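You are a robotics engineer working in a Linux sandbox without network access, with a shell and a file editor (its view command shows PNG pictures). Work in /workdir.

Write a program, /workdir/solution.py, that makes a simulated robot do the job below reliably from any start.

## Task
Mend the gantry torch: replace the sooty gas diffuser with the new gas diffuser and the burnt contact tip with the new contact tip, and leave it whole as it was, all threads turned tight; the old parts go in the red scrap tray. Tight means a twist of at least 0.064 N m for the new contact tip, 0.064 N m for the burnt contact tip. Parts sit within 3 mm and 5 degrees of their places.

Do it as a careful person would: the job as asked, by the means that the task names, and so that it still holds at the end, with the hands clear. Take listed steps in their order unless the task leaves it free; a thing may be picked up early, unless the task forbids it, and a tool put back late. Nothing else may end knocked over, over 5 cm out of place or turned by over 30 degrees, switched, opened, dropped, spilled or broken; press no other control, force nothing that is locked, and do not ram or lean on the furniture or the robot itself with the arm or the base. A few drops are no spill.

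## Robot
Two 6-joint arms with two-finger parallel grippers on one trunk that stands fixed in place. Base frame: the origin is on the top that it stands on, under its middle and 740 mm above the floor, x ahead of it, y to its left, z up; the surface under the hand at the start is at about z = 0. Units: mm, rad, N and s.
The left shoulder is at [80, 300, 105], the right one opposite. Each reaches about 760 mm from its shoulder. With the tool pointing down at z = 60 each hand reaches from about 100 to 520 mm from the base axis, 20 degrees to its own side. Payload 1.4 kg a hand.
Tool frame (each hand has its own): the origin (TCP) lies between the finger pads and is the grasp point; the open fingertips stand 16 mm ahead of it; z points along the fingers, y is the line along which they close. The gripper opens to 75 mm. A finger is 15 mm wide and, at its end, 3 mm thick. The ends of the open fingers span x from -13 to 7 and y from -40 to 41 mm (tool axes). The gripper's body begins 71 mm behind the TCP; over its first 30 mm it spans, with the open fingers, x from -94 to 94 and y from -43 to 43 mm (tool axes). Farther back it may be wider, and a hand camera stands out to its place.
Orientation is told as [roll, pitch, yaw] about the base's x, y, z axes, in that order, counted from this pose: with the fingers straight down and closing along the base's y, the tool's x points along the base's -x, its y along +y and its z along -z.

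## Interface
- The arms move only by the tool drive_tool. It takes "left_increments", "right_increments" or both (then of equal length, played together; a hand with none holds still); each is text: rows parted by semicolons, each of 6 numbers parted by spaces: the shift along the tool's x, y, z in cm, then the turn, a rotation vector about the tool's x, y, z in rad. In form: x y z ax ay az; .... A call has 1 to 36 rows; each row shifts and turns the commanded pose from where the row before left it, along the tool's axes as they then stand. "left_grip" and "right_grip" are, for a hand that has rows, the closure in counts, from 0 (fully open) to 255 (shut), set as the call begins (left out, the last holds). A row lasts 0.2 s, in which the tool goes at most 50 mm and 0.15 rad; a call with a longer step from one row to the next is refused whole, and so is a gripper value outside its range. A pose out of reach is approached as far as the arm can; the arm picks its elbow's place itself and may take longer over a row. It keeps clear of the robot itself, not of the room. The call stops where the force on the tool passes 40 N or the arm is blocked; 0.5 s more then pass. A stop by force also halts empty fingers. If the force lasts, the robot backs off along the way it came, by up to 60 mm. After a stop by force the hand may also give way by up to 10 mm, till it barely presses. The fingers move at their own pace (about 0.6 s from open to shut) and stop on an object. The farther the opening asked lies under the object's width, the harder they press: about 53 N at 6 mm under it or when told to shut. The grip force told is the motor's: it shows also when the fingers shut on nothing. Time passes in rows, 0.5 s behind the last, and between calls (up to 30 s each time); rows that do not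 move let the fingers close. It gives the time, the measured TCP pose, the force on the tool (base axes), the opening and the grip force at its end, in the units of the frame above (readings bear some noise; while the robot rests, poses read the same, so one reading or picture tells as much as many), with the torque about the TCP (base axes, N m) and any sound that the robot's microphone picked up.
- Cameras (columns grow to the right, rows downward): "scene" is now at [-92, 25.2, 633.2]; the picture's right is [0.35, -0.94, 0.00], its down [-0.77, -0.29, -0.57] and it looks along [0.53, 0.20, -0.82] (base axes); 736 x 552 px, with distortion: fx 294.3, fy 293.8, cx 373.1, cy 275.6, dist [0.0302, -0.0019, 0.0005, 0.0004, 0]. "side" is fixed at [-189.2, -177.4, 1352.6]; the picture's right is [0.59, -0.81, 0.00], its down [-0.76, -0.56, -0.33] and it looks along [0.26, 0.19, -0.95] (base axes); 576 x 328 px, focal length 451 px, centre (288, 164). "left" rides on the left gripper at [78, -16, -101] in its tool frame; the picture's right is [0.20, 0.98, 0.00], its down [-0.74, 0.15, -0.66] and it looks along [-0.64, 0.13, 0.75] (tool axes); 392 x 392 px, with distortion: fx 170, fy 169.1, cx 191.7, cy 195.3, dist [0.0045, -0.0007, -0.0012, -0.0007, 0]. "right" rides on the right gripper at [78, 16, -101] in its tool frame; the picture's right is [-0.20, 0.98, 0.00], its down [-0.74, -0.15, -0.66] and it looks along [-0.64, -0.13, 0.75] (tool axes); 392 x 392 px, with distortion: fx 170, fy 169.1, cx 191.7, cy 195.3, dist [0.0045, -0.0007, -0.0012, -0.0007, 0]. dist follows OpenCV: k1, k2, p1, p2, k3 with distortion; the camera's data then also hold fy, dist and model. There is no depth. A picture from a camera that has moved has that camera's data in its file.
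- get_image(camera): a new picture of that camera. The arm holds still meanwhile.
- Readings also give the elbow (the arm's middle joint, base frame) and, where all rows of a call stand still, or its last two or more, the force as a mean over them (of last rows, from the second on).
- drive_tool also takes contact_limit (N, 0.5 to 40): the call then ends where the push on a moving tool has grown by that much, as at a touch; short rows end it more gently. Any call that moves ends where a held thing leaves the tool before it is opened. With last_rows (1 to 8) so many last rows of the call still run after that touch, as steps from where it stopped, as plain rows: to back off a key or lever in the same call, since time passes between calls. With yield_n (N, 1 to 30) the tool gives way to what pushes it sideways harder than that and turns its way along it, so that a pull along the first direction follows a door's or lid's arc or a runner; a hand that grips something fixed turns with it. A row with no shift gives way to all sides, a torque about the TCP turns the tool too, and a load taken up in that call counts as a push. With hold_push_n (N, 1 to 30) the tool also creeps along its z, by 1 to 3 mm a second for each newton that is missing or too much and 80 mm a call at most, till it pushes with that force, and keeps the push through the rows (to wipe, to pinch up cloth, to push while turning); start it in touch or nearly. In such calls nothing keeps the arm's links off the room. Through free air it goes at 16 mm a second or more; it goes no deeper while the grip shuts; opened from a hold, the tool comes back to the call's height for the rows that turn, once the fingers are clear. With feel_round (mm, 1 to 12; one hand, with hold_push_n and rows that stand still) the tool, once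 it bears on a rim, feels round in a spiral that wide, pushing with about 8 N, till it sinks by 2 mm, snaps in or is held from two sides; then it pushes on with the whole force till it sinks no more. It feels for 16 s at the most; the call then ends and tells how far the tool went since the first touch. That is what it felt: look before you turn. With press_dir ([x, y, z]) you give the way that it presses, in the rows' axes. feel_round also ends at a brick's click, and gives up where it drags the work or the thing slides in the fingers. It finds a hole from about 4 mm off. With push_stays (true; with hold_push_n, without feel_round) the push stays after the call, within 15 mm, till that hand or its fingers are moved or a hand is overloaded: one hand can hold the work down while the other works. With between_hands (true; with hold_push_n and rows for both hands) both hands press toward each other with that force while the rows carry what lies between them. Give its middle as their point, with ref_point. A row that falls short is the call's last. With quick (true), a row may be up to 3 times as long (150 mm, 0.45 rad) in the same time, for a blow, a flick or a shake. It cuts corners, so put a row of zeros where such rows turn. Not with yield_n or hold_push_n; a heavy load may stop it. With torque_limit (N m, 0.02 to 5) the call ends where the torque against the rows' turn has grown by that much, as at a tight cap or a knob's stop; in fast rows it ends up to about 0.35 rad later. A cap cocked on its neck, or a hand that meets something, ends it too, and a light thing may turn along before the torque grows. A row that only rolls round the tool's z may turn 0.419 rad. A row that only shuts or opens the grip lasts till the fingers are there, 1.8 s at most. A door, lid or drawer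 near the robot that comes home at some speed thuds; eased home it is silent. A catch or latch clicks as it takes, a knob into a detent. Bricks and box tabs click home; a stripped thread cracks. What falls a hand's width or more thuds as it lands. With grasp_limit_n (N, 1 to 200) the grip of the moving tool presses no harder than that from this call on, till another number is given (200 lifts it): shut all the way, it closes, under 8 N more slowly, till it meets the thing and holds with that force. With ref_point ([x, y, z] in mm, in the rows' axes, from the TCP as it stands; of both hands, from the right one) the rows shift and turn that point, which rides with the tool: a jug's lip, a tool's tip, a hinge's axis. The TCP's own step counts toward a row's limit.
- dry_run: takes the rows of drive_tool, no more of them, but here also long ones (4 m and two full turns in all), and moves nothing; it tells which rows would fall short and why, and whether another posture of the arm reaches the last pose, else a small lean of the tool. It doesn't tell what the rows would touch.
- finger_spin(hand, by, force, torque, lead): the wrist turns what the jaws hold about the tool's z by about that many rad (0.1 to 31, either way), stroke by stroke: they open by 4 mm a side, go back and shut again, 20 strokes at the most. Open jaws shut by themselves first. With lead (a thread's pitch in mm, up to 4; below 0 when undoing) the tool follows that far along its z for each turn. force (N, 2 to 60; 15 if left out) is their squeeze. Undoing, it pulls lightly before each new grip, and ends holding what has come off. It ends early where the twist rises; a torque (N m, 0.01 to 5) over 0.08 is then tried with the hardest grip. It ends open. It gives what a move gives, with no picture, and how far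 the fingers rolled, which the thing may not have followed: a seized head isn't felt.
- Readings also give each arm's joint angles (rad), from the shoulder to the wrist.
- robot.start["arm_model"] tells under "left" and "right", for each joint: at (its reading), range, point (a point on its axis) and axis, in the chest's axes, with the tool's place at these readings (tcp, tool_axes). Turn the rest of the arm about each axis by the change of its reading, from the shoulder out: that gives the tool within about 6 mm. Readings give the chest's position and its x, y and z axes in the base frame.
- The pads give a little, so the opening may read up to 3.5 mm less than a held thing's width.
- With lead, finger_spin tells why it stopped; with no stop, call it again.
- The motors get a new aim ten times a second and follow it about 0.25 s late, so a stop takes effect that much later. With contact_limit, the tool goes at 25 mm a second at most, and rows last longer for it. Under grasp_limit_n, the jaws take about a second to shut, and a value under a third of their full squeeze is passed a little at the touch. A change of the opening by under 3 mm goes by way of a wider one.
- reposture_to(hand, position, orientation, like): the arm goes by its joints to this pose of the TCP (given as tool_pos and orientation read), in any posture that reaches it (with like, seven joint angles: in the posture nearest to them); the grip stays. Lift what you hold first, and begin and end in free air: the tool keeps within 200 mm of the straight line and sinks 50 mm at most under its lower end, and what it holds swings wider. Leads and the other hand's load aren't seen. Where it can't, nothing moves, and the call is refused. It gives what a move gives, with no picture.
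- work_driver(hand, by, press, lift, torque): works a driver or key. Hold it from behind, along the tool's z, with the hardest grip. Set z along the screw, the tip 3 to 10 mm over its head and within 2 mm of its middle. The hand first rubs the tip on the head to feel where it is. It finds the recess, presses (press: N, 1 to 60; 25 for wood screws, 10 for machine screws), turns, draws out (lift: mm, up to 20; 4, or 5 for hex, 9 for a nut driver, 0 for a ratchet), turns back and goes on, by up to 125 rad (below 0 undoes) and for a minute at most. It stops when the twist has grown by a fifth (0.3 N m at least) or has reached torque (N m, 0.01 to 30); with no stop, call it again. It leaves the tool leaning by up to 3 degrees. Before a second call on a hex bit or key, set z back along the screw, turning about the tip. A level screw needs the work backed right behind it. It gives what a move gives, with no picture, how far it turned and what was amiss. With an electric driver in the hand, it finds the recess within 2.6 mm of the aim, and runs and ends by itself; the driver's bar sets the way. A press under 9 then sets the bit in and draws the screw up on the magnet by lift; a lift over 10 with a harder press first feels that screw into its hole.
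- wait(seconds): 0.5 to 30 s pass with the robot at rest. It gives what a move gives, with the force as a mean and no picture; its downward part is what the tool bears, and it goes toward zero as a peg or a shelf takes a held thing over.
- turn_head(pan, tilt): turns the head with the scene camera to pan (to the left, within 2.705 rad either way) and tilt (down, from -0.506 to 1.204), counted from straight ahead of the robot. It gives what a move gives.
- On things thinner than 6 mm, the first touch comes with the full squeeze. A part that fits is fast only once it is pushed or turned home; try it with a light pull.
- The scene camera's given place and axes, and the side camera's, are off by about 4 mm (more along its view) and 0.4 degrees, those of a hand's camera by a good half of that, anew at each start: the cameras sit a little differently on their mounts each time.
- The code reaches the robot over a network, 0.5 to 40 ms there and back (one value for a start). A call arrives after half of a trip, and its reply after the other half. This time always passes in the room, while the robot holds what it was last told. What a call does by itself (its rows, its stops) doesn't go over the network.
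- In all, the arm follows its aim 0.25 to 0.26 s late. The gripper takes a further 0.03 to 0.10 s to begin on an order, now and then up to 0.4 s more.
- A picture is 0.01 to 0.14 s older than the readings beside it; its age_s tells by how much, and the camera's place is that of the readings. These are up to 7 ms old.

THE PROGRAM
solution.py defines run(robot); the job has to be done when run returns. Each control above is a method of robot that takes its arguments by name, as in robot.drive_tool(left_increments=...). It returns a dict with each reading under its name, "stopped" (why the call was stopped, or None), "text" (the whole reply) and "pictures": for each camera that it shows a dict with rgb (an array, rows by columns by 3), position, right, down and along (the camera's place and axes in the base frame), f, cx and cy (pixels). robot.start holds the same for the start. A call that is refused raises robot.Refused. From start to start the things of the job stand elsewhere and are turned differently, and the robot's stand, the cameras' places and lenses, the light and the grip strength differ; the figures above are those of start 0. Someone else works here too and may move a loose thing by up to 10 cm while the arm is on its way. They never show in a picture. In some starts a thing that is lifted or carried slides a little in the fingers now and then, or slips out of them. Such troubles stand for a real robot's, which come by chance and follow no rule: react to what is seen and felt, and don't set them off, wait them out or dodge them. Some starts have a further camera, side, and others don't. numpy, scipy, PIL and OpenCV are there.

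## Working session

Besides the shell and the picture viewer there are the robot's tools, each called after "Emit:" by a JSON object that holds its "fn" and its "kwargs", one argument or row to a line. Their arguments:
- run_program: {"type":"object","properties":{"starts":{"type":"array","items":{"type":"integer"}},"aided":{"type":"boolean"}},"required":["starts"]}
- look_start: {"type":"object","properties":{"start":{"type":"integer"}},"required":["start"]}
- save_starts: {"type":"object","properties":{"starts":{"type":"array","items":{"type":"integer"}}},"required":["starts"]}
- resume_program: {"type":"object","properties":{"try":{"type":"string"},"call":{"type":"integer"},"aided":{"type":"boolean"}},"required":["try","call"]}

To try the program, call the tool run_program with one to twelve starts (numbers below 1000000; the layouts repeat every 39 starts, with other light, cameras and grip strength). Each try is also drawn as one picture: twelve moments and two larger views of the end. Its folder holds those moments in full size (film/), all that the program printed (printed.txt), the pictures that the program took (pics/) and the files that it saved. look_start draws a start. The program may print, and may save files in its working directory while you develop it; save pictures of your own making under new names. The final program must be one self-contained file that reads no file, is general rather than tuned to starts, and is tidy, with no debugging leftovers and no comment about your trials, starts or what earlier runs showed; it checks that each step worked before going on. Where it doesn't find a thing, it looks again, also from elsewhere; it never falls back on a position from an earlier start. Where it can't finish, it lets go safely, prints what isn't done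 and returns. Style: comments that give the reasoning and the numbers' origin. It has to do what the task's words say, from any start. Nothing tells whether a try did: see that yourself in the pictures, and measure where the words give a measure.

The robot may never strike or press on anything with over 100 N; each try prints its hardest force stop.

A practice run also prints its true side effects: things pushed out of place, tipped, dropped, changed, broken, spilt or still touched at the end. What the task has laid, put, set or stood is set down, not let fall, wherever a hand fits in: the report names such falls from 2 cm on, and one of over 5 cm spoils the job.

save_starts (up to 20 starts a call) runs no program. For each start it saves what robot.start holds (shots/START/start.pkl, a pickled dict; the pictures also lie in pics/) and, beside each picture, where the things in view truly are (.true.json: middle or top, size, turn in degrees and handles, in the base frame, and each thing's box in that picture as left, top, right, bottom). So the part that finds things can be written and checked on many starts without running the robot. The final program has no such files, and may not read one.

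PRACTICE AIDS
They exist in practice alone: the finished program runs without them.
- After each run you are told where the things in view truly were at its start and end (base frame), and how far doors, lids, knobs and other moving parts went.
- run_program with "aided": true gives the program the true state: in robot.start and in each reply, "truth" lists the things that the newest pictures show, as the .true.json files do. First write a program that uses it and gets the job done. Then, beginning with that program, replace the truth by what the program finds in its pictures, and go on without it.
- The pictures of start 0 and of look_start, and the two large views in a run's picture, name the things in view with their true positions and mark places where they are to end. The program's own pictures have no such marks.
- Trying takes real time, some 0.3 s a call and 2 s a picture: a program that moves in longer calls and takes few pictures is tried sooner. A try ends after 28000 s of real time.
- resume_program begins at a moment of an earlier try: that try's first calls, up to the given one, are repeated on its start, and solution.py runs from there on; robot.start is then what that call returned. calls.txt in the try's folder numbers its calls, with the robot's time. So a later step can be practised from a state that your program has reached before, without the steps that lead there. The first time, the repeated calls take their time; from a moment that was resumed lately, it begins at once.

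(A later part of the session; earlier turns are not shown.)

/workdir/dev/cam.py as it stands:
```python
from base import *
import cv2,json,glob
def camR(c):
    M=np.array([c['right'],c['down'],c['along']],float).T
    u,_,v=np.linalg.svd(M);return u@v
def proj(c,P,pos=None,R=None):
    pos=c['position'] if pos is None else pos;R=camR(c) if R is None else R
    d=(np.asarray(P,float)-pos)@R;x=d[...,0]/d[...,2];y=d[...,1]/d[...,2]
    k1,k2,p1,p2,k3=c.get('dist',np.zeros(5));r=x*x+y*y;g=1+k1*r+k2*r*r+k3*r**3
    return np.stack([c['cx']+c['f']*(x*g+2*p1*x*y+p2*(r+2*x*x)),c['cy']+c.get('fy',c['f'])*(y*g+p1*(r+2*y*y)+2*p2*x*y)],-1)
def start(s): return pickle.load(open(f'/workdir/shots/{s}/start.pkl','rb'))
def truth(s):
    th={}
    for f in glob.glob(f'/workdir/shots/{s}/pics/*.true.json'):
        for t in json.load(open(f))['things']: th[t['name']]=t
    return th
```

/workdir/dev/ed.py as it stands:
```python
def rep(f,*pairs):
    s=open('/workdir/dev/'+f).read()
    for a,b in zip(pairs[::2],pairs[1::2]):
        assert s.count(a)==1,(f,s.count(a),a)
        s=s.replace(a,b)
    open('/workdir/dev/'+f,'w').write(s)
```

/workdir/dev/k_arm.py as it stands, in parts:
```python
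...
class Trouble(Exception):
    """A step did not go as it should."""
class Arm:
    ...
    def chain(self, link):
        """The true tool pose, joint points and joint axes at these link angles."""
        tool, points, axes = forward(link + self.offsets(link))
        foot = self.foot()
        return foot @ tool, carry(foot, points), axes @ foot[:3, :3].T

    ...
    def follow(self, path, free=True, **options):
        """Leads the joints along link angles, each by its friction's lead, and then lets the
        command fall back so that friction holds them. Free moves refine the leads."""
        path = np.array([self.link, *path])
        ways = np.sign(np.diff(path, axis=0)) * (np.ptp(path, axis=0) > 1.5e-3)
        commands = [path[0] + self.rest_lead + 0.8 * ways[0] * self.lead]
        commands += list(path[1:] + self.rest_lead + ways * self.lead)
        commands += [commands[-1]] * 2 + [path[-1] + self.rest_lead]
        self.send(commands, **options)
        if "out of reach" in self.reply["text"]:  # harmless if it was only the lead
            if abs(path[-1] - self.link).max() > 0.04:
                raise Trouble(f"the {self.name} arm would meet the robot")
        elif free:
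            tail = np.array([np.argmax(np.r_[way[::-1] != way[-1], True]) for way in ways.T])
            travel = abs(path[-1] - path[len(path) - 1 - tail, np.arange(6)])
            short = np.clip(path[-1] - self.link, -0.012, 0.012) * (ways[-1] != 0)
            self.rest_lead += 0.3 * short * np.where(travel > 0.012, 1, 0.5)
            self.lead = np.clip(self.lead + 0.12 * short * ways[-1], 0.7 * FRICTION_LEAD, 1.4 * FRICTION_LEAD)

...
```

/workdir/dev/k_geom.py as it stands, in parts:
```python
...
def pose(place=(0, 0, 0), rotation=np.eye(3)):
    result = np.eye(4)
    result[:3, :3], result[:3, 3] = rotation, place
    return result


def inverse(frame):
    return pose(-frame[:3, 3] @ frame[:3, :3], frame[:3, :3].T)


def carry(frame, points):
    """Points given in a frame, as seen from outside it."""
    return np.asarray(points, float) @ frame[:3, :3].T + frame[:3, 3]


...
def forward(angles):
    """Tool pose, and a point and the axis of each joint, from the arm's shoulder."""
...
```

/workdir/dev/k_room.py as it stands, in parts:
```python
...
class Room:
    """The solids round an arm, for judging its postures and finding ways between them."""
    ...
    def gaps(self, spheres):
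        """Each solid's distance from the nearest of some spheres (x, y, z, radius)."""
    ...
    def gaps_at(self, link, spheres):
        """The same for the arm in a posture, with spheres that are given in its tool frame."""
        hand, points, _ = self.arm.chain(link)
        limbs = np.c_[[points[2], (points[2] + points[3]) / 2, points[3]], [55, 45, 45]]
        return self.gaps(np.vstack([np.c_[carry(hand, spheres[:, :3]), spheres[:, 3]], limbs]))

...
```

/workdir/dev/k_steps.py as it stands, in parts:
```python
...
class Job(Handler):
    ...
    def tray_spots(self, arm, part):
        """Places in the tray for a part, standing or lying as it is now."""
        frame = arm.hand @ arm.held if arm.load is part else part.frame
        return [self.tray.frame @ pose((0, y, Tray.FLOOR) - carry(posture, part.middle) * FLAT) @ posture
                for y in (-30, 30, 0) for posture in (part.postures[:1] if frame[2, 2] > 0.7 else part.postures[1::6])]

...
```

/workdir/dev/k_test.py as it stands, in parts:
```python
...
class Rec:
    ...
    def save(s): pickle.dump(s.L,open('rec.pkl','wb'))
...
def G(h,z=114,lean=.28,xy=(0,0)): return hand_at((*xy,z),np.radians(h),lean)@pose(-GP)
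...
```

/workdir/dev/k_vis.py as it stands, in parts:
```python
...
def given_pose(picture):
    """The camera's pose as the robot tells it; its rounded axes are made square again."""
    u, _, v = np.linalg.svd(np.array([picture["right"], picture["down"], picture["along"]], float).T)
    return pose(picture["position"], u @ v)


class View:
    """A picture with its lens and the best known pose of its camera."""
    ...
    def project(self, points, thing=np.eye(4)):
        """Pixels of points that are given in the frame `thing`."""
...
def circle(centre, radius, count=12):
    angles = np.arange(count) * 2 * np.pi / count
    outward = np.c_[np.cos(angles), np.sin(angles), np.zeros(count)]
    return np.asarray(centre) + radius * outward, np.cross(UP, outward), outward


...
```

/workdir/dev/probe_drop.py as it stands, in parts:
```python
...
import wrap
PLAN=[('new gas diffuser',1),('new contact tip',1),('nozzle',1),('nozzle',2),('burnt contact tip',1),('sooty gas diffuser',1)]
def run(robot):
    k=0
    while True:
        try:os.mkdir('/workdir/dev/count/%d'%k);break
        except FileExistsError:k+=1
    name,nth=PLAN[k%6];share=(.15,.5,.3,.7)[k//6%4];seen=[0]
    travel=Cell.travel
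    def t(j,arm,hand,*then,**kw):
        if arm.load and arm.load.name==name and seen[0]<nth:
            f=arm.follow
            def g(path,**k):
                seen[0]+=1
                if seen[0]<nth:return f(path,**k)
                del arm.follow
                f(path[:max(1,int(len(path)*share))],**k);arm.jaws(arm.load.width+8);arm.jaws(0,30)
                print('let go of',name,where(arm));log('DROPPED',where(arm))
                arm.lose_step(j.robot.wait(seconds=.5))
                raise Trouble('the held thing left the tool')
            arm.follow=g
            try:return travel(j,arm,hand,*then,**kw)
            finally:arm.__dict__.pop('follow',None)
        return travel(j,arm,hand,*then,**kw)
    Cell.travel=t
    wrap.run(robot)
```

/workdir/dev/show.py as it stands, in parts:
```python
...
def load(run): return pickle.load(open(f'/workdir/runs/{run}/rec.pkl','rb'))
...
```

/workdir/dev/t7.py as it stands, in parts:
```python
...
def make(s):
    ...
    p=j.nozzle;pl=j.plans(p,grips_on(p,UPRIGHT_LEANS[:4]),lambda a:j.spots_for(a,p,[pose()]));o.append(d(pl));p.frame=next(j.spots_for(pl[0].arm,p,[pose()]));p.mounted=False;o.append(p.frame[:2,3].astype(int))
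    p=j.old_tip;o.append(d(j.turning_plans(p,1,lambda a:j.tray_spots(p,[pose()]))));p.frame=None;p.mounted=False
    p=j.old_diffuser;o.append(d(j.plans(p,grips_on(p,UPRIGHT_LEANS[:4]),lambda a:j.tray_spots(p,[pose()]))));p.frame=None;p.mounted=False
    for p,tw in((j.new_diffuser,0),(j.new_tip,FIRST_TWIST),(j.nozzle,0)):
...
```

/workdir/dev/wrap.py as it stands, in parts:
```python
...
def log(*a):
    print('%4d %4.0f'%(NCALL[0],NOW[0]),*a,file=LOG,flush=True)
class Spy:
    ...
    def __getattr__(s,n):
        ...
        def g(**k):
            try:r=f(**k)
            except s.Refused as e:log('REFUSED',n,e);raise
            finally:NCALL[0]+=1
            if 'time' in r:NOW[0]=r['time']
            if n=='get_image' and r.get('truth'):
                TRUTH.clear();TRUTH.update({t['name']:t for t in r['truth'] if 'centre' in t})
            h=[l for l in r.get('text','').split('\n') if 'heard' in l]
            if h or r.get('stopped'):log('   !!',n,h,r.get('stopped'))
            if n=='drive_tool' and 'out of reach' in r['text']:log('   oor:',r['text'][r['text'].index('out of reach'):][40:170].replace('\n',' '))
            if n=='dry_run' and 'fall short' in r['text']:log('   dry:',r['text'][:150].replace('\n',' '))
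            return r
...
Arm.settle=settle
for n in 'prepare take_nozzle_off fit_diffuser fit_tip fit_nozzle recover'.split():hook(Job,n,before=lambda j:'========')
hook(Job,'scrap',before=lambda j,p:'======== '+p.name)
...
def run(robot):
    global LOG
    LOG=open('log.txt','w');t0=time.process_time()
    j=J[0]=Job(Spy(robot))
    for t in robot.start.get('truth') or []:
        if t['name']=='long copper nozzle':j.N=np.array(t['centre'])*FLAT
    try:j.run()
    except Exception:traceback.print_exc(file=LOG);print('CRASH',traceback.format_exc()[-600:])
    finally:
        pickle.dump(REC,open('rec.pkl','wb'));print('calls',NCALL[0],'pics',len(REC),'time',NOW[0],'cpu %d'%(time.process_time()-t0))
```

View /workdir/pics/s.png

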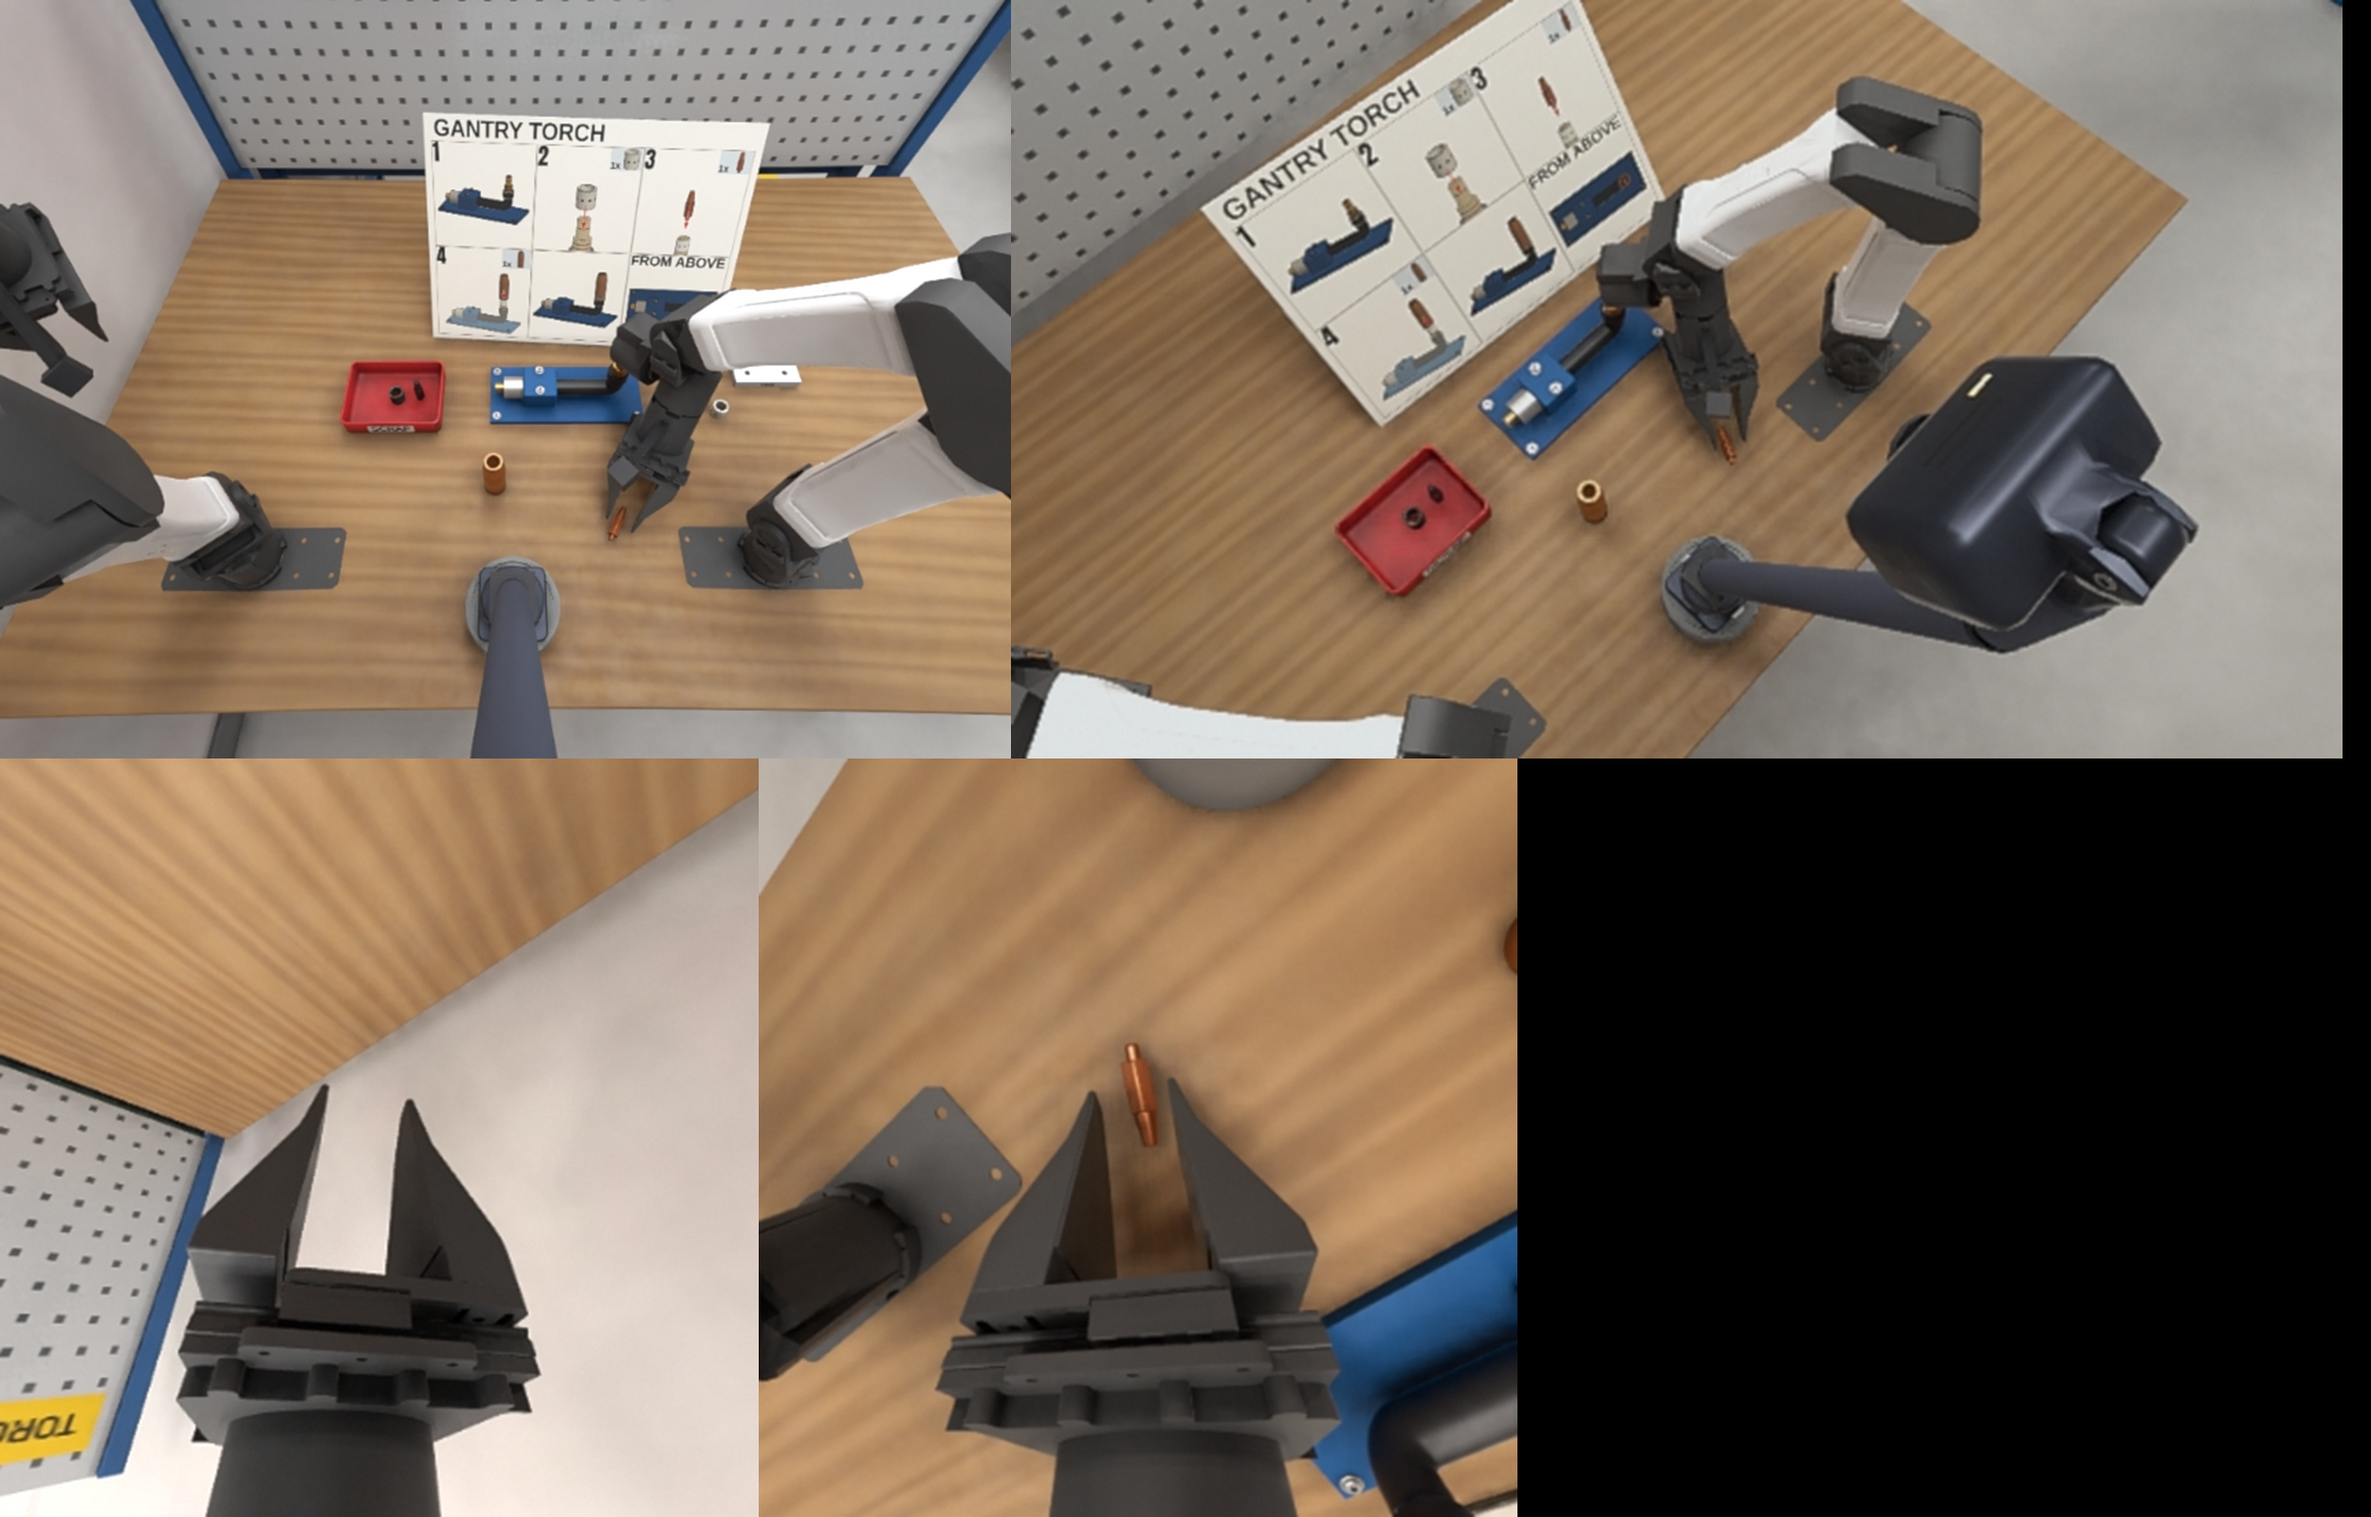

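```bash
cd /workdir/dev; cat > t20.py <<'E'
from k_steps import *
import json
from PIL import Image
np.set_printoptions(precision=1,suppress=True)
D='../runs/039_start43/pics/'
a=[0.681, -0.136, 0.0, 2.559, 0.895, 1.054, 1.171];side=-1
link=np.array([-side*a[0],a[1],a[3],a[4],side*(a[5]-np.pi/2),side*a[6]])
t,p,ax=forward(link);S=pose((60,-300,105));p=carry(S,p);print(p,ax,(S@t)[:3,3])
T=[]
for n in ('454_scene','455_side'):
    m=json.load(open(D+n+'.json'));m['rgb']=np.array(Image.open(D+n+'.png').convert('RGB'))
    v=View(m,given_pose(m));c=v.project(p[4]+40*ax[4]);w=110 if 'scene' in n else 80;k=900//w
    x0,y0=(c-w/2).astype(int);im=cv2.resize(np.clip(v.rgb[y0:y0+w,x0:x0+w]/255,0,1)**.6*255,None,fx=k,fy=k,interpolation=cv2.INTER_CUBIC).clip(0,255).astype(np.uint8).copy()
    P=lambda q:tuple(((v.project(q)-[x0,y0]+.5)*k).astype(int))
    for s in range(0,121,20):cv2.circle(im,P(p[4]+s*ax[4]),4,(0,255,0),-1)
    cv2.circle(im,P(p[3]),5,(255,0,0),-1);cv2.circle(im,P(np.array([280,-140,101.])),5,(255,255,0),-1)
    q=p[4]+70*ax[4];cv2.circle(im,P(q),int(30*v.focal[0]/((q-v.eye)@v.frame[:3,2])*k),(0,255,255),1)
    T.append(cv2.resize(im,(880,880)))
Image.fromarray(np.hstack(T)).save('/workdir/pics/s.png')
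E
python3 t20.py
```

```text
[[  60.  -300.   105. ]
 [  75.5 -287.4  105. ]
 [  47.7 -309.9  366.6]
 [ 208.1 -180.   221.6]
 [ 198.  -188.1  148.8]
 [ 198.  -188.1  148.8]] [[ 0.   0.   1. ]
 [-0.6  0.8  0. ]
 [-0.6  0.8  0. ]
 [-0.6  0.8  0. ]
 [ 0.8  0.6 -0.2]
 [ 0.4 -0.3  0.9]] [  94.  -121.3   29.2]
```

View /workdir/pics/s.png

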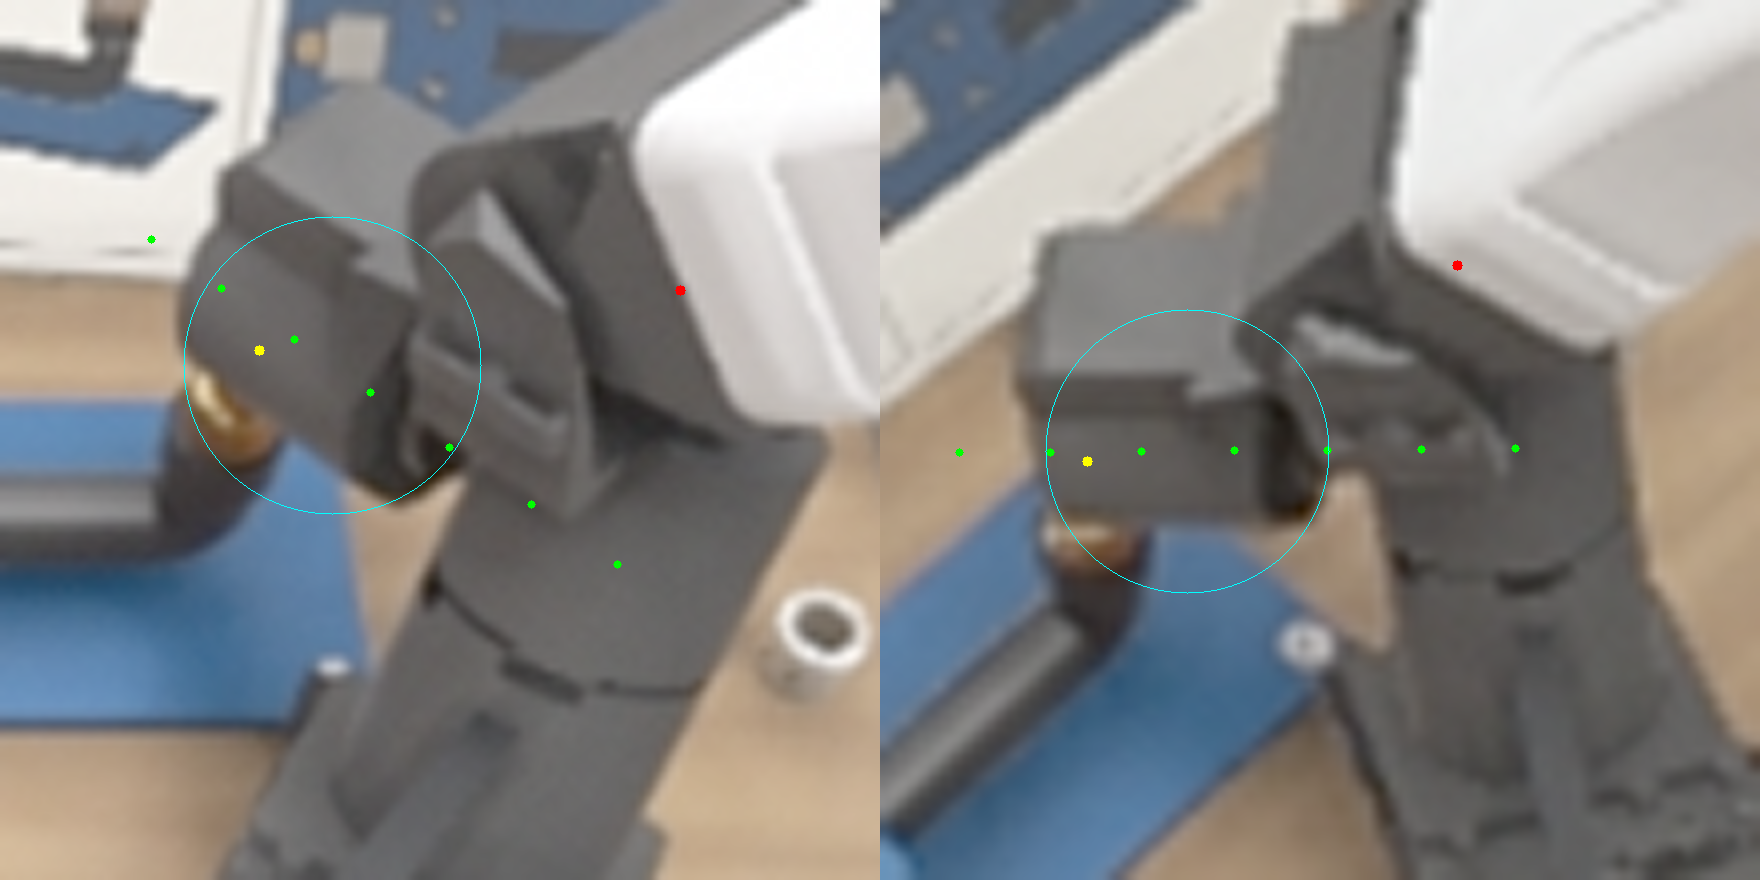

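```bash
cd /workdir/dev; export OMP_NUM_THREADS=1; cat > e.py <<'E'
import ed
ed.rep('t7.py','j.tray_spots(p,[pose()]))));p.frame=None;p.mounted=False\n    p=j.old_diffuser','j.tray_spots(a,p))));p.frame=None;p.mounted=False\n    p=j.old_diffuser','j.tray_spots(p,[pose()])','j.tray_spots(a,p)')
E
python3 e.py; python3 t7.py $(seq 0 19) > /tmp/p0a.txt 2>&1 & python3 t7.py $(seq 20 38) > /tmp/p0b.txt 2>&1; wait
cat > e.py <<'E'
import ed
ed.rep('k_room.py','''        hand, points, _ = self.arm.chain(link)
        limbs = np.c_[[points[2], (points[2] + points[3]) / 2, points[3]], [55, 45, 45]]
''','''        hand, points, axes = self.arm.chain(link)
        motor = points[4] + 75 * axes[4]  # that of the wrist's side swing juts out along its axis
        limbs = np.c_[[points[2], (points[2] + points[3]) / 2, points[3], motor], [55, 45, 45, 42]]
''')
E
python3 e.py;python3 t7.py $(seq 0 19) > /tmp/p1a.txt 2>&1 & python3 t7.py $(seq 20 38) > /tmp/p1b.txt 2>&1; wait; cat /tmp/p0a.txt /tmp/p0b.txt | sed 's/ [0-9]*s$//' > /tmp/p0; cat /tmp/p1a.txt /tmp/p1b.txt | sed 's/ [0-9]*s$//' > /tmp/p1; wc -l /tmp/p0; diff /tmp/p0 /tmp/p1
```

```text
39 /tmp/p0
2,3c2,3
< 1 r75/0.28/4 [-105  115] r-14/0.28/7x9 l-59/0.28/12 |r-29/0.15/26 |NONE stage17 r0/2.15/51 r105/0.28/1x9 |r75/0.28/4 r45/0.42/12
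< 2 r59/0.42/6 [-130   65] l-119/0.42/11x9 l-59/0.28/12 |l-105/0.28/12 |r-14/0.15/23 r105/0.28/1x9 |r59/0.42/6 r45/0.42/12
---
> 1 r75/0.28/4 [-105  115] r-14/0.28/7x9 l-59/0.28/12 |r-29/0.15/26 |NONE stage16 r0/2.15/51 r105/0.28/1x9 |r75/0.28/4 r45/0.42/12
> 2 r59/0.42/6 [-130   65] l-119/0.42/11x9 l-59/0.28/12 |r29/0.28/13 |r-14/0.15/23 r105/0.28/1x9 |r59/0.42/6 r45/0.42/12
5c5
< 4 r59/0.28/4 [-130  165] r-29/0.28/7x9 r29/0.28/12 |r-75/0.28/13 |NONE stage19 r-180/-1.30/2 r90/0.28/1x9 |r59/0.28/4 r29/0.42/12
---
> 4 r59/0.28/4 [-130  165] r-29/0.28/7x9 r29/0.28/12 |r-75/0.28/13 |NONE stage18 r-180/-1.30/2 r90/0.28/1x9 |r59/0.28/4 r29/0.42/12
9c9
< 8 r59/0.42/6 [-130   15] l-119/0.42/11x9 l-59/0.28/12 |r0/0.28/12 |r0/1.35/18 l0/0.42/5x9 |l-59/0.42/6 l-59/0.42/12
---
> 8 r59/0.42/6 [-130   15] l-119/0.42/11x9 l-59/0.28/12 |r0/0.28/12 |NONE stage31 r0/1.85/8 l0/0.42/5x9 |l-59/0.42/6 l-59/0.42/12
15,16c15,16
< 14 r59/0.42/6 [-130   65] l-119/0.42/11x9 l-59/0.28/12 |r-14/0.28/12 |l-90/0.28/9 r105/0.28/1x9 |r59/0.42/6 r45/0.42/12
< 15 r45/0.42/6 [ -30 -110] l-119/0.42/11x9 l-59/0.28/12 |l-75/0.28/11 |r-59/0.28/12 r105/0.28/1x9 |r45/0.42/6 r45/0.42/12
---
> 14 r59/0.42/6 [-130   65] l-119/0.42/11x9 l-59/0.28/12 |r-14/0.28/12 |l-105/0.28/9 r105/0.28/1x9 |r59/0.42/6 r45/0.42/12
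> 15 r45/0.42/6 [ -30 -110] l-119/0.42/11x9 l-59/0.28/12 |l-75/0.28/11 |r14/0.42/14 r105/0.28/1x9 |r45/0.42/6 r45/0.42/12
21c21
< 20 r59/0.28/4 [-130  140] r-29/0.28/7x9 r29/0.28/12 |r0/0.28/12 |r90/0.28/9 r90/0.28/1x9 |r59/0.28/4 r29/0.42/12
---
> 20 r59/0.28/4 [-130  140] r-29/0.28/7x9 r29/0.28/12 |r0/0.28/12 |r90/0.28/10 r90/0.28/1x9 |r59/0.28/4 r29/0.42/12
24c24
< 23 l-45/0.28/3 [  20 -110] l-105/0.28/7x9 l-45/0.28/12 |l-90/0.28/11 |l-45/0.28/16 l14/0.28/1x9 |l-45/0.28/3 l-45/0.42/12
---
> 23 l-45/0.28/3 [  20 -110] l-105/0.28/7x9 l-45/0.28/12 |l-90/0.28/11 |r135/0.42/21 l14/0.28/1x9 |l-45/0.28/3 l-45/0.42/12
34c34
< 33 l-45/0.42/17 [-105  115] l-135/0.28/7x9 l-75/0.28/19 |l-90/0.28/12 |l-135/0.28/9 r119/0.28/1x9 |l-119/0.56/16 r59/0.42/12
---
> 33 l-45/0.42/17 [-105  115] l-135/0.28/7x9 l-75/0.28/19 |r29/0.28/13 |r165/0.42/19 r119/0.28/1x9 |l-119/0.56/16 r59/0.42/12
```

```bash
cd /workdir/dev; export OMP_NUM_THREADS=1; cat > e.py <<'E'
import ed
ed.rep('k_arm.py','''        if "out of reach" in self.reply["text"]:  # harmless if it was only the lead
''','''        if free and "leant on" in self.reply["text"]:
            raise Trouble(f"the {self.name} arm leans on something")
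        if "out of reach" in self.reply["text"]:  # harmless if it was only the lead
''')
ed.rep('wrap.py',"if 'heard' in l]","if 'heard' in l or 'leant' in l]",
"for n in 'prepare take","""_follow=Arm.follow;RL={}
def follow(a,*x,**k):
    _follow(a,*x,**k);RL.setdefault(a.name,[]).append(a.rest_lead.copy())
Arm.follow=follow
for n in 'prepare take""",
"        pickle.dump(REC","        for n,r in RL.items():log('rest_lead',n,np.min(r,0)*1e3,np.max(r,0)*1e3)\n        pickle.dump(REC")
ed.rep('probe_drop.py',"PLAN=[('new gas diffuser',1),('new contact tip',1),('nozzle',1),('nozzle',2),('burnt contact tip',1),('sooty gas diffuser',1)]","PLAN=[('nozzle',1),('nozzle',2),('nozzle',1),('nozzle',2),('nozzle',1),('nozzle',2)]","[k//6%4]","[k//2%4]")
E
python3 e.py; cat > t21.py <<'E'
from k_steps import *
from t7 import make
from show import *
import glob,os
for d in sorted(glob.glob('../runs/037_*'))+['../runs/038_start50']:
    n=os.path.basename(d);j=make(int(n.split('start')[1])%39);L=load(n);G=[]
    for i,l in enumerate(L):
        if not l['h']:continue
        a=[a for a in j.arms if a.name==l['h']][0]
        t,p,ax=forward(l['link']);F=l['hand']@inverse(t);m=carry(F,p[4]+75*ax[4])
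        G.append((round(Room(a,j.leaflet).gaps(np.r_[m,42][None]).min()),round(Room(a,TORCH).gaps(np.r_[m,42][None]).min()),i))
    print(n,sorted(G)[:3],sorted(G,key=lambda g:g[1])[:2])
E
python3 t21.py; rm -rf count; mkdir count; cat > ../solution.py <<'E'
import sys
sys.path.insert(0,'/workdir/dev')
from probe_drop import run
E
```

```text
037_start147 [(90, 173, 36), (92, 171, 14), (92, 175, 35)] [(164, 92, 24), (129, 118, 30)]
037_start26 [(56, 159, 30), (69, 188, 29), (128, 171, 13)] [(136, 130, 24), (56, 159, 30)]
037_start28 [(121, 260, 5), (123, 173, 35), (123, 173, 36)] [(168, 97, 24), (248, 130, 30)]
037_start32 [(14, 233, 43), (29, 263, 9), (36, 257, 42)] [(219, 158, 33), (104, 173, 39)]
037_start34 [(38, 179, 33), (53, 201, 32), (88, 160, 27)] [(88, 160, 27), (129, 173, 39)]
037_start36 [(53, 184, 40), (61, 210, 9), (68, 212, 39)] [(261, 142, 24), (110, 170, 13)]
037_start37 [(56, 147, 24), (76, 185, 23), (96, 175, 30)] [(56, 147, 24), (136, 170, 13)]
037_start39 [(85, 208, 6), (96, 186, 30), (106, 211, 29)] [(126, 170, 36), (128, 171, 35)]
037_start40 [(16, 247, 32), (20, 247, 29), (35, 271, 31)] [(190, 51, 35), (207, 81, 34)]
037_start41 [(36, 150, 35), (52, 180, 34), (66, 235, 9)] [(36, 150, 35), (91, 171, 18)]
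037_start42 [(49, 257, 20), (49, 259, 21), (65, 272, 40)] [(82, 173, 13), (84, 174, 14)]
037_start62 [(35, 211, 3), (80, 168, 6), (91, 193, 42)] [(173, 114, 26), (191, 159, 25)]
038_start50 [(63, 350, 50), (63, 351, 67), (63, 352, 16)] [(100, 189, 6), (228, 220, 3)]
```

Emit:
{"fn": "run_program", "kwargs": {
  "starts": [50,51,43,44,45,46,47,48],
  "aided": true
}}

```text
start 50: the program ran to its end; ended at 1585 s after 607 calls; force stops 0; side effects: none; picture: runs/040_start50/film.png
truly, at the start (base frame, mm): new gas diffuser middle [147.0, 128.0, 10.0], turned 130.0 degrees; new contact tip middle [188.0, 23.0, 31.0], turned 29.0 degrees; long copper nozzle middle [230.0, 60.0, 103.0], turned -90.0 degrees; scrap top [220.0, 360.0, 4.0], turned -90.0 degrees; red scrap tray middle [220.0, 360.0, 16.0], turned -90.0 degrees; leaflet middle [433.0, 59.0, 133.0], turned -79.0 degrees
truly, at the end (base frame, mm): new gas diffuser middle [230.0, 60.0, 89.0], turned 73.0 degrees; new contact tip middle [230.0, 60.0, 117.0], turned 89.0 degrees; long copper nozzle middle [253.0, 4.0, 18.0], turned -164.0 degrees; sooty gas diffuser middle [221.0, 333.0, 14.0], turned 28.0 degrees; burnt contact tip middle [219.0, 390.0, 27.0], turned 87.0 degrees; scrap top [220.0, 360.0, 4.0], turned -90.0 degrees; red scrap tray middle [220.0, 360.0, 16.0], turned -90.0 degrees; leaflet middle [433.0, 59.0, 133.0], turned -79.0 degrees
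Trouble in the step 'fit the new gas diffuser': the new gas diffuser is not in the fingers
let go of nozzle l [ -2.6 -11.5 212.1] h-45 l0.36 o0.0
Trouble in the step 'put the nozzle back on': the held thing left the tool
Trouble in the step 'put the nozzle back on': the left hand does not get to its place
Trouble in the step 'put the nozzle back on': no good grip on the nozzle is found
Trouble in the step 'put the nozzle back on': no good grip on the nozzle is found
Trouble in the step 'put the nozzle back on': no good grip on the nozzle is found
Trouble in the step 'put the nozzle back on': the left hand does not get to its place
Not done: put the nozzle back on; check the scrap and take the hands clear
calls 607 pics 73 time 1585.2 cpu 280

start 51: the program ran to its end; ended at 1401 s after 627 calls; force stops 0; side effects: none; picture: runs/040_start51/film.png
truly, at the start (base frame, mm): new gas diffuser middle [91.0, -148.0, 10.0], turned 175.0 degrees; new contact tip middle [176.0, -408.0, 23.0], turned 4.0 degrees; long copper nozzle middle [230.0, -140.0, 103.0], turned -90.0 degrees; burnt contact tip middle [230.0, -140.0, 117.0], turned -90.0 degrees; scrap top [220.0, 160.0, 4.0], turned -90.0 degrees; leaflet middle [459.0, -160.0, 133.0], turned -85.0 degrees; red scrap tray middle [220.0, 160.0, 16.0], turned -90.0 degrees
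truly, at the end (base frame, mm): new gas diffuser middle [230.0, -140.0, 89.0], turned 89.0 degrees; new contact tip middle [230.0, -140.0, 117.0], turned 154.0 degrees; long copper nozzle middle [230.0, -140.0, 103.0], turned 60.0 degrees; sooty gas diffuser middle [221.0, 191.0, 14.0], turned -88.0 degrees; burnt contact tip middle [225.0, 130.0, 27.0], turned -105.0 degrees; scrap top [220.0, 160.0, 4.0], turned -90.0 degrees; red scrap tray middle [220.0, 160.0, 16.0], turned -90.0 degrees; leaflet middle [459.0, -160.0, 133.0], turned -85.0 degrees
Trouble in the step 'take the nozzle off': the right arm stopped: stopped in row 11 (right hand): the held thing left the tool; the commanded pose is now the measured one
let go of nozzle r [  1.8   9.7 219.8] h89 l0.40 o0.1
Trouble in the step 'take the nozzle off': the held thing left the tool
Trouble in the step 'screw the new contact tip in tight': the new contact tip is no longer there
The torch is mended.
calls 627 pics 75 time 1399.5 cpu 89

start 43: the program ran to its end; ended at 901 s after 444 calls; force stops 0; side effects: tn nozzle on the floor; picture: runs/040_start43/film.png
truly, at the start (base frame, mm): new gas diffuser middle [200.0, -356.0, 10.0], turned -46.0 degrees; new contact tip middle [169.0, -131.0, 6.0], turned -56.0 degrees; long copper nozzle middle [280.0, -140.0, 103.0], turned -90.0 degrees; burnt contact tip middle [280.0, -140.0, 117.0], turned -90.0 degrees; scrap top [270.0, 160.0, 4.0], turned -90.0 degrees; red scrap tray middle [270.0, 160.0, 16.0], turned -90.0 degrees; leaflet middle [464.0, -97.0, 133.0], turned -94.0 degrees
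truly, at the end (base frame, mm): new gas diffuser middle [200.0, -356.0, 10.0], turned -46.0 degrees; new contact tip middle [169.0, -131.0, 6.0], turned -56.0 degrees; long copper nozzle middle [-1831.0, -423.0, -726.0], turned 109.0 degrees; sooty gas diffuser middle [280.0, -140.0, 89.0], turned -90.0 degrees; burnt contact tip middle [280.0, -140.0, 117.0], turned -90.0 degrees; scrap top [270.0, 160.0, 4.0], turned -90.0 degrees; red scrap tray middle [270.0, 160.0, 16.0], turned -90.0 degrees; leaflet middle [464.0, -97.0, 133.0], turned -94.0 degrees
let go of nozzle r [-50.3  86.5 218.1] h60 l0.25 o0.2
Trouble in the step 'take the nozzle off': the held thing left the tool
Trouble in the step 'take the nozzle off': the nozzle is not to be found
Trouble in the step 'take the nozzle off': the nozzle is not to be found
Trouble in the step 'take the nozzle off': the nozzle is not to be found
Trouble in the step 'take the nozzle off': the nozzle is not to be found
Trouble in the step 'take the nozzle off': the nozzle is not to be found
Not done: take the nozzle off; put the burnt contact tip in the scrap tray; put the sooty gas diffuser in the scrap tray; fit the new gas diffuser; screw the new contact tip in tight; put the nozzle back on; check the scrap and take the hands clear
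calls 444 pics 94 time 900.6 cpu 95

start 44: the program ran to its end; ended at 2189 s after 869 calls; force stops 0; side effects: none; picture: runs/040_start44/film.png
truly, at the start (base frame, mm): new gas diffuser middle [109.0, -81.0, 10.0], turned 78.0 degrees; new contact tip middle [139.0, -212.0, 23.0], turned 144.0 degrees; long copper nozzle middle [180.0, -140.0, 103.0], turned -90.0 degrees; burnt contact tip middle [180.0, -140.0, 117.0], turned -90.0 degrees; scrap top [170.0, 160.0, 4.0], turned -90.0 degrees; leaflet middle [417.0, -142.0, 133.0], turned -88.0 degrees; red scrap tray middle [170.0, 160.0, 16.0], turned -90.0 degrees
truly, at the end (base frame, mm): new gas diffuser middle [180.0, -140.0, 89.0], turned 33.0 degrees; new contact tip middle [180.0, -140.0, 117.0], turned -157.0 degrees; long copper nozzle middle [379.0, 39.0, 17.0], turned -160.0 degrees; sooty gas diffuser middle [171.0, 191.0, 14.0], turned -15.0 degrees; burnt contact tip middle [169.0, 128.0, 27.0], turned -106.0 degrees; scrap top [170.0, 160.0, 4.0], turned -90.0 degrees; red scrap tray middle [170.0, 160.0, 16.0], turned -90.0 degrees; leaflet middle [418.0, -147.0, 133.0], turned -88.0 degrees
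let go of nozzle l [167.4 281.6 215.5] h-59 l0.53 o0.3
Trouble in the step 'take the nozzle off': the held thing left the tool
Trouble in the step 'put the nozzle back on': no good grip on the nozzle is found
Trouble in the step 'put the nozzle back on': no good grip on the nozzle is found
Trouble in the step 'put the nozzle back on': no good grip on the nozzle is found
Trouble in the step 'put the nozzle back on': no good grip on the nozzle is found
Trouble in the step 'put the nozzle back on': no good grip on the nozzle is found
Trouble in the step 'put the nozzle back on': no good grip on the nozzle is found
Not done: put the nozzle back on; check the scrap and take the hands clear
calls 869 pics 141 time 2189.1 cpu 301

start 45: the program ran to its end; ended at 1516 s after 726 calls; force stops 0; side effects: none; picture: runs/040_start45/film.png
truly, at the start (base frame, mm): new gas diffuser middle [153.0, -72.0, 10.0], turned -24.0 degrees; new contact tip middle [283.0, -249.0, 23.0], turned -56.0 degrees; long copper nozzle middle [280.0, -140.0, 103.0], turned -90.0 degrees; scrap top [270.0, 160.0, 4.0], turned -90.0 degrees; red scrap tray middle [270.0, 160.0, 16.0], turned -90.0 degrees; leaflet middle [512.0, 4.0, 133.0], turned -105.0 degrees
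truly, at the end (base frame, mm): new gas diffuser middle [280.0, -140.0, 89.0], turned -53.0 degrees; long copper nozzle middle [281.0, -139.0, 103.0], turned 163.0 degrees; sooty gas diffuser middle [272.0, 135.0, 14.0], turned -63.0 degrees; burnt contact tip middle [272.0, 134.0, 27.0], turned -3.0 degrees; scrap top [270.0, 160.0, 4.0], turned -90.0 degrees; red scrap tray middle [270.0, 160.0, 16.0], turned -90.0 degrees
let go of nozzle r [ 135.9 -140.7  152.7] h15 l0.37 o0.0
Trouble in the step 'put the nozzle back on': the held thing left the tool
Trouble in the step 'check the scrap and take the hands clear': the burnt contact tip is no longer there
Trouble in the step 'check the scrap and take the hands clear': the burnt contact tip is not to be found
Trouble in the step 'check the scrap and take the hands clear': the burnt contact tip is no longer there
Trouble in the step 'check the scrap and take the hands clear': the burnt contact tip is not to be found
Trouble in the step 'check the scrap and take the hands clear': the burnt contact tip is not to be found
Trouble in the step 'check the scrap and take the hands clear': the burnt contact tip is no longer there
Not done: check the scrap and take the hands clear
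calls 726 pics 108 time 1515.7 cpu 106

start 46: the program ran to its end; ended at 1235 s after 558 calls; force stops 0; side effects: none; picture: runs/040_start46/film.png
truly, at the start (base frame, mm): new gas diffuser middle [307.0, -144.0, 10.0], turned 17.0 degrees; new contact tip middle [205.0, -191.0, 23.0], turned -125.0 degrees; long copper nozzle middle [280.0, -40.0, 103.0], turned -90.0 degrees; burnt contact tip middle [280.0, -40.0, 117.0], turned -90.0 degrees; scrap top [270.0, 260.0, 4.0], turned -90.0 degrees; red scrap tray middle [270.0, 260.0, 16.0], turned -90.0 degrees; leaflet middle [515.0, -33.0, 133.0], turned -89.0 degrees
truly, at the end (base frame, mm): new gas diffuser middle [280.0, -40.0, 89.0], turned 23.0 degrees; new contact tip middle [280.0, -40.0, 117.0], turned -61.0 degrees; long copper nozzle middle [280.0, -39.0, 103.0], turned -45.0 degrees; sooty gas diffuser middle [273.0, 292.0, 14.0], turned -90.0 degrees; burnt contact tip middle [274.0, 231.0, 27.0], turned 26.0 degrees; scrap top [272.0, 259.0, 4.0], turned -90.0 degrees; red scrap tray middle [272.0, 259.0, 16.0], turned -90.0 degrees
let go of nozzle r [-132.4   63.7  186.9] h61 l0.41 o0.0
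Trouble in the step 'put the nozzle back on': the held thing left the tool
Trouble in the step 'put the nozzle back on': the nozzle is not home
The torch is mended.
calls 558 pics 56 time 1234.2 cpu 68

start 47: the program ran to its end; ended at 1092 s after 498 calls; force stops 0; side effects: none; picture: runs/040_start47/film.png
truly, at the start (base frame, mm): new gas diffuser middle [223.0, -197.0, 10.0], turned 116.0 degrees; new contact tip middle [354.0, -201.0, 6.0], turned 83.0 degrees; long copper nozzle middle [280.0, 10.0, 103.0], turned -90.0 degrees; burnt contact tip middle [280.0, 10.0, 117.0], turned -90.0 degrees; scrap top [270.0, 310.0, 4.0], turned -90.0 degrees; red scrap tray middle [270.0, 310.0, 16.0], turned -90.0 degrees; leaflet middle [497.0, 66.0, 133.0], turned -78.0 degrees
truly, at the end (base frame, mm): new gas diffuser middle [280.0, 10.0, 89.0], turned -168.0 degrees; new contact tip middle [280.0, 10.0, 117.0], turned 120.0 degrees; long copper nozzle middle [280.0, 10.0, 103.0], turned -90.0 degrees; sooty gas diffuser middle [272.0, 282.0, 14.0], turned -29.0 degrees; burnt contact tip middle [271.0, 341.0, 27.0], turned 29.0 degrees; scrap top [272.0, 310.0, 4.0], turned -90.0 degrees; red scrap tray middle [272.0, 310.0, 16.0], turned -90.0 degrees
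let go of nozzle l [-130.4  -29.3  217.1] h-60 l0.40 o0.0
Trouble in the step 'take the nozzle off': the held thing left the tool
The torch is mended.
calls 498 pics 48 time 1090.5 cpu 53

start 48: the program ran to its end; ended at 1176 s after 542 calls; force stops 0; side effects: none; picture: runs/040_start48/film.png
truly, at the start (base frame, mm): new gas diffuser middle [112.0, -119.0, 10.0], turned -53.0 degrees; new contact tip middle [290.0, -189.0, 23.0], turned -83.0 degrees; long copper nozzle middle [280.0, -40.0, 103.0], turned -90.0 degrees; scrap top [270.0, 260.0, 4.0], turned -90.0 degrees; red scrap tray middle [270.0, 260.0, 16.0], turned -90.0 degrees; leaflet middle [512.0, 71.0, 133.0], turned -75.0 degrees
truly, at the end (base frame, mm): new gas diffuser middle [280.0, -40.0, 89.0], turned -20.0 degrees; new contact tip middle [280.0, -40.0, 117.0], turned -120.0 degrees; long copper nozzle middle [280.0, -40.0, 103.0], turned -14.0 degrees; sooty gas diffuser middle [274.0, 290.0, 14.0], turned -32.0 degrees; burnt contact tip middle [269.0, 232.0, 27.0], turned 22.0 degrees; scrap top [274.0, 259.0, 4.0], turned -90.0 degrees; red scrap tray middle [274.0, 259.0, 16.0], turned -90.0 degrees
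let go of nozzle r [-76.2  48.2 217.8] h59 l0.25 o0.0
Trouble in the step 'put the nozzle back on': the held thing left the tool
The torch is mended.
calls 542 pics 51 time 1175.1 cpu 55
```

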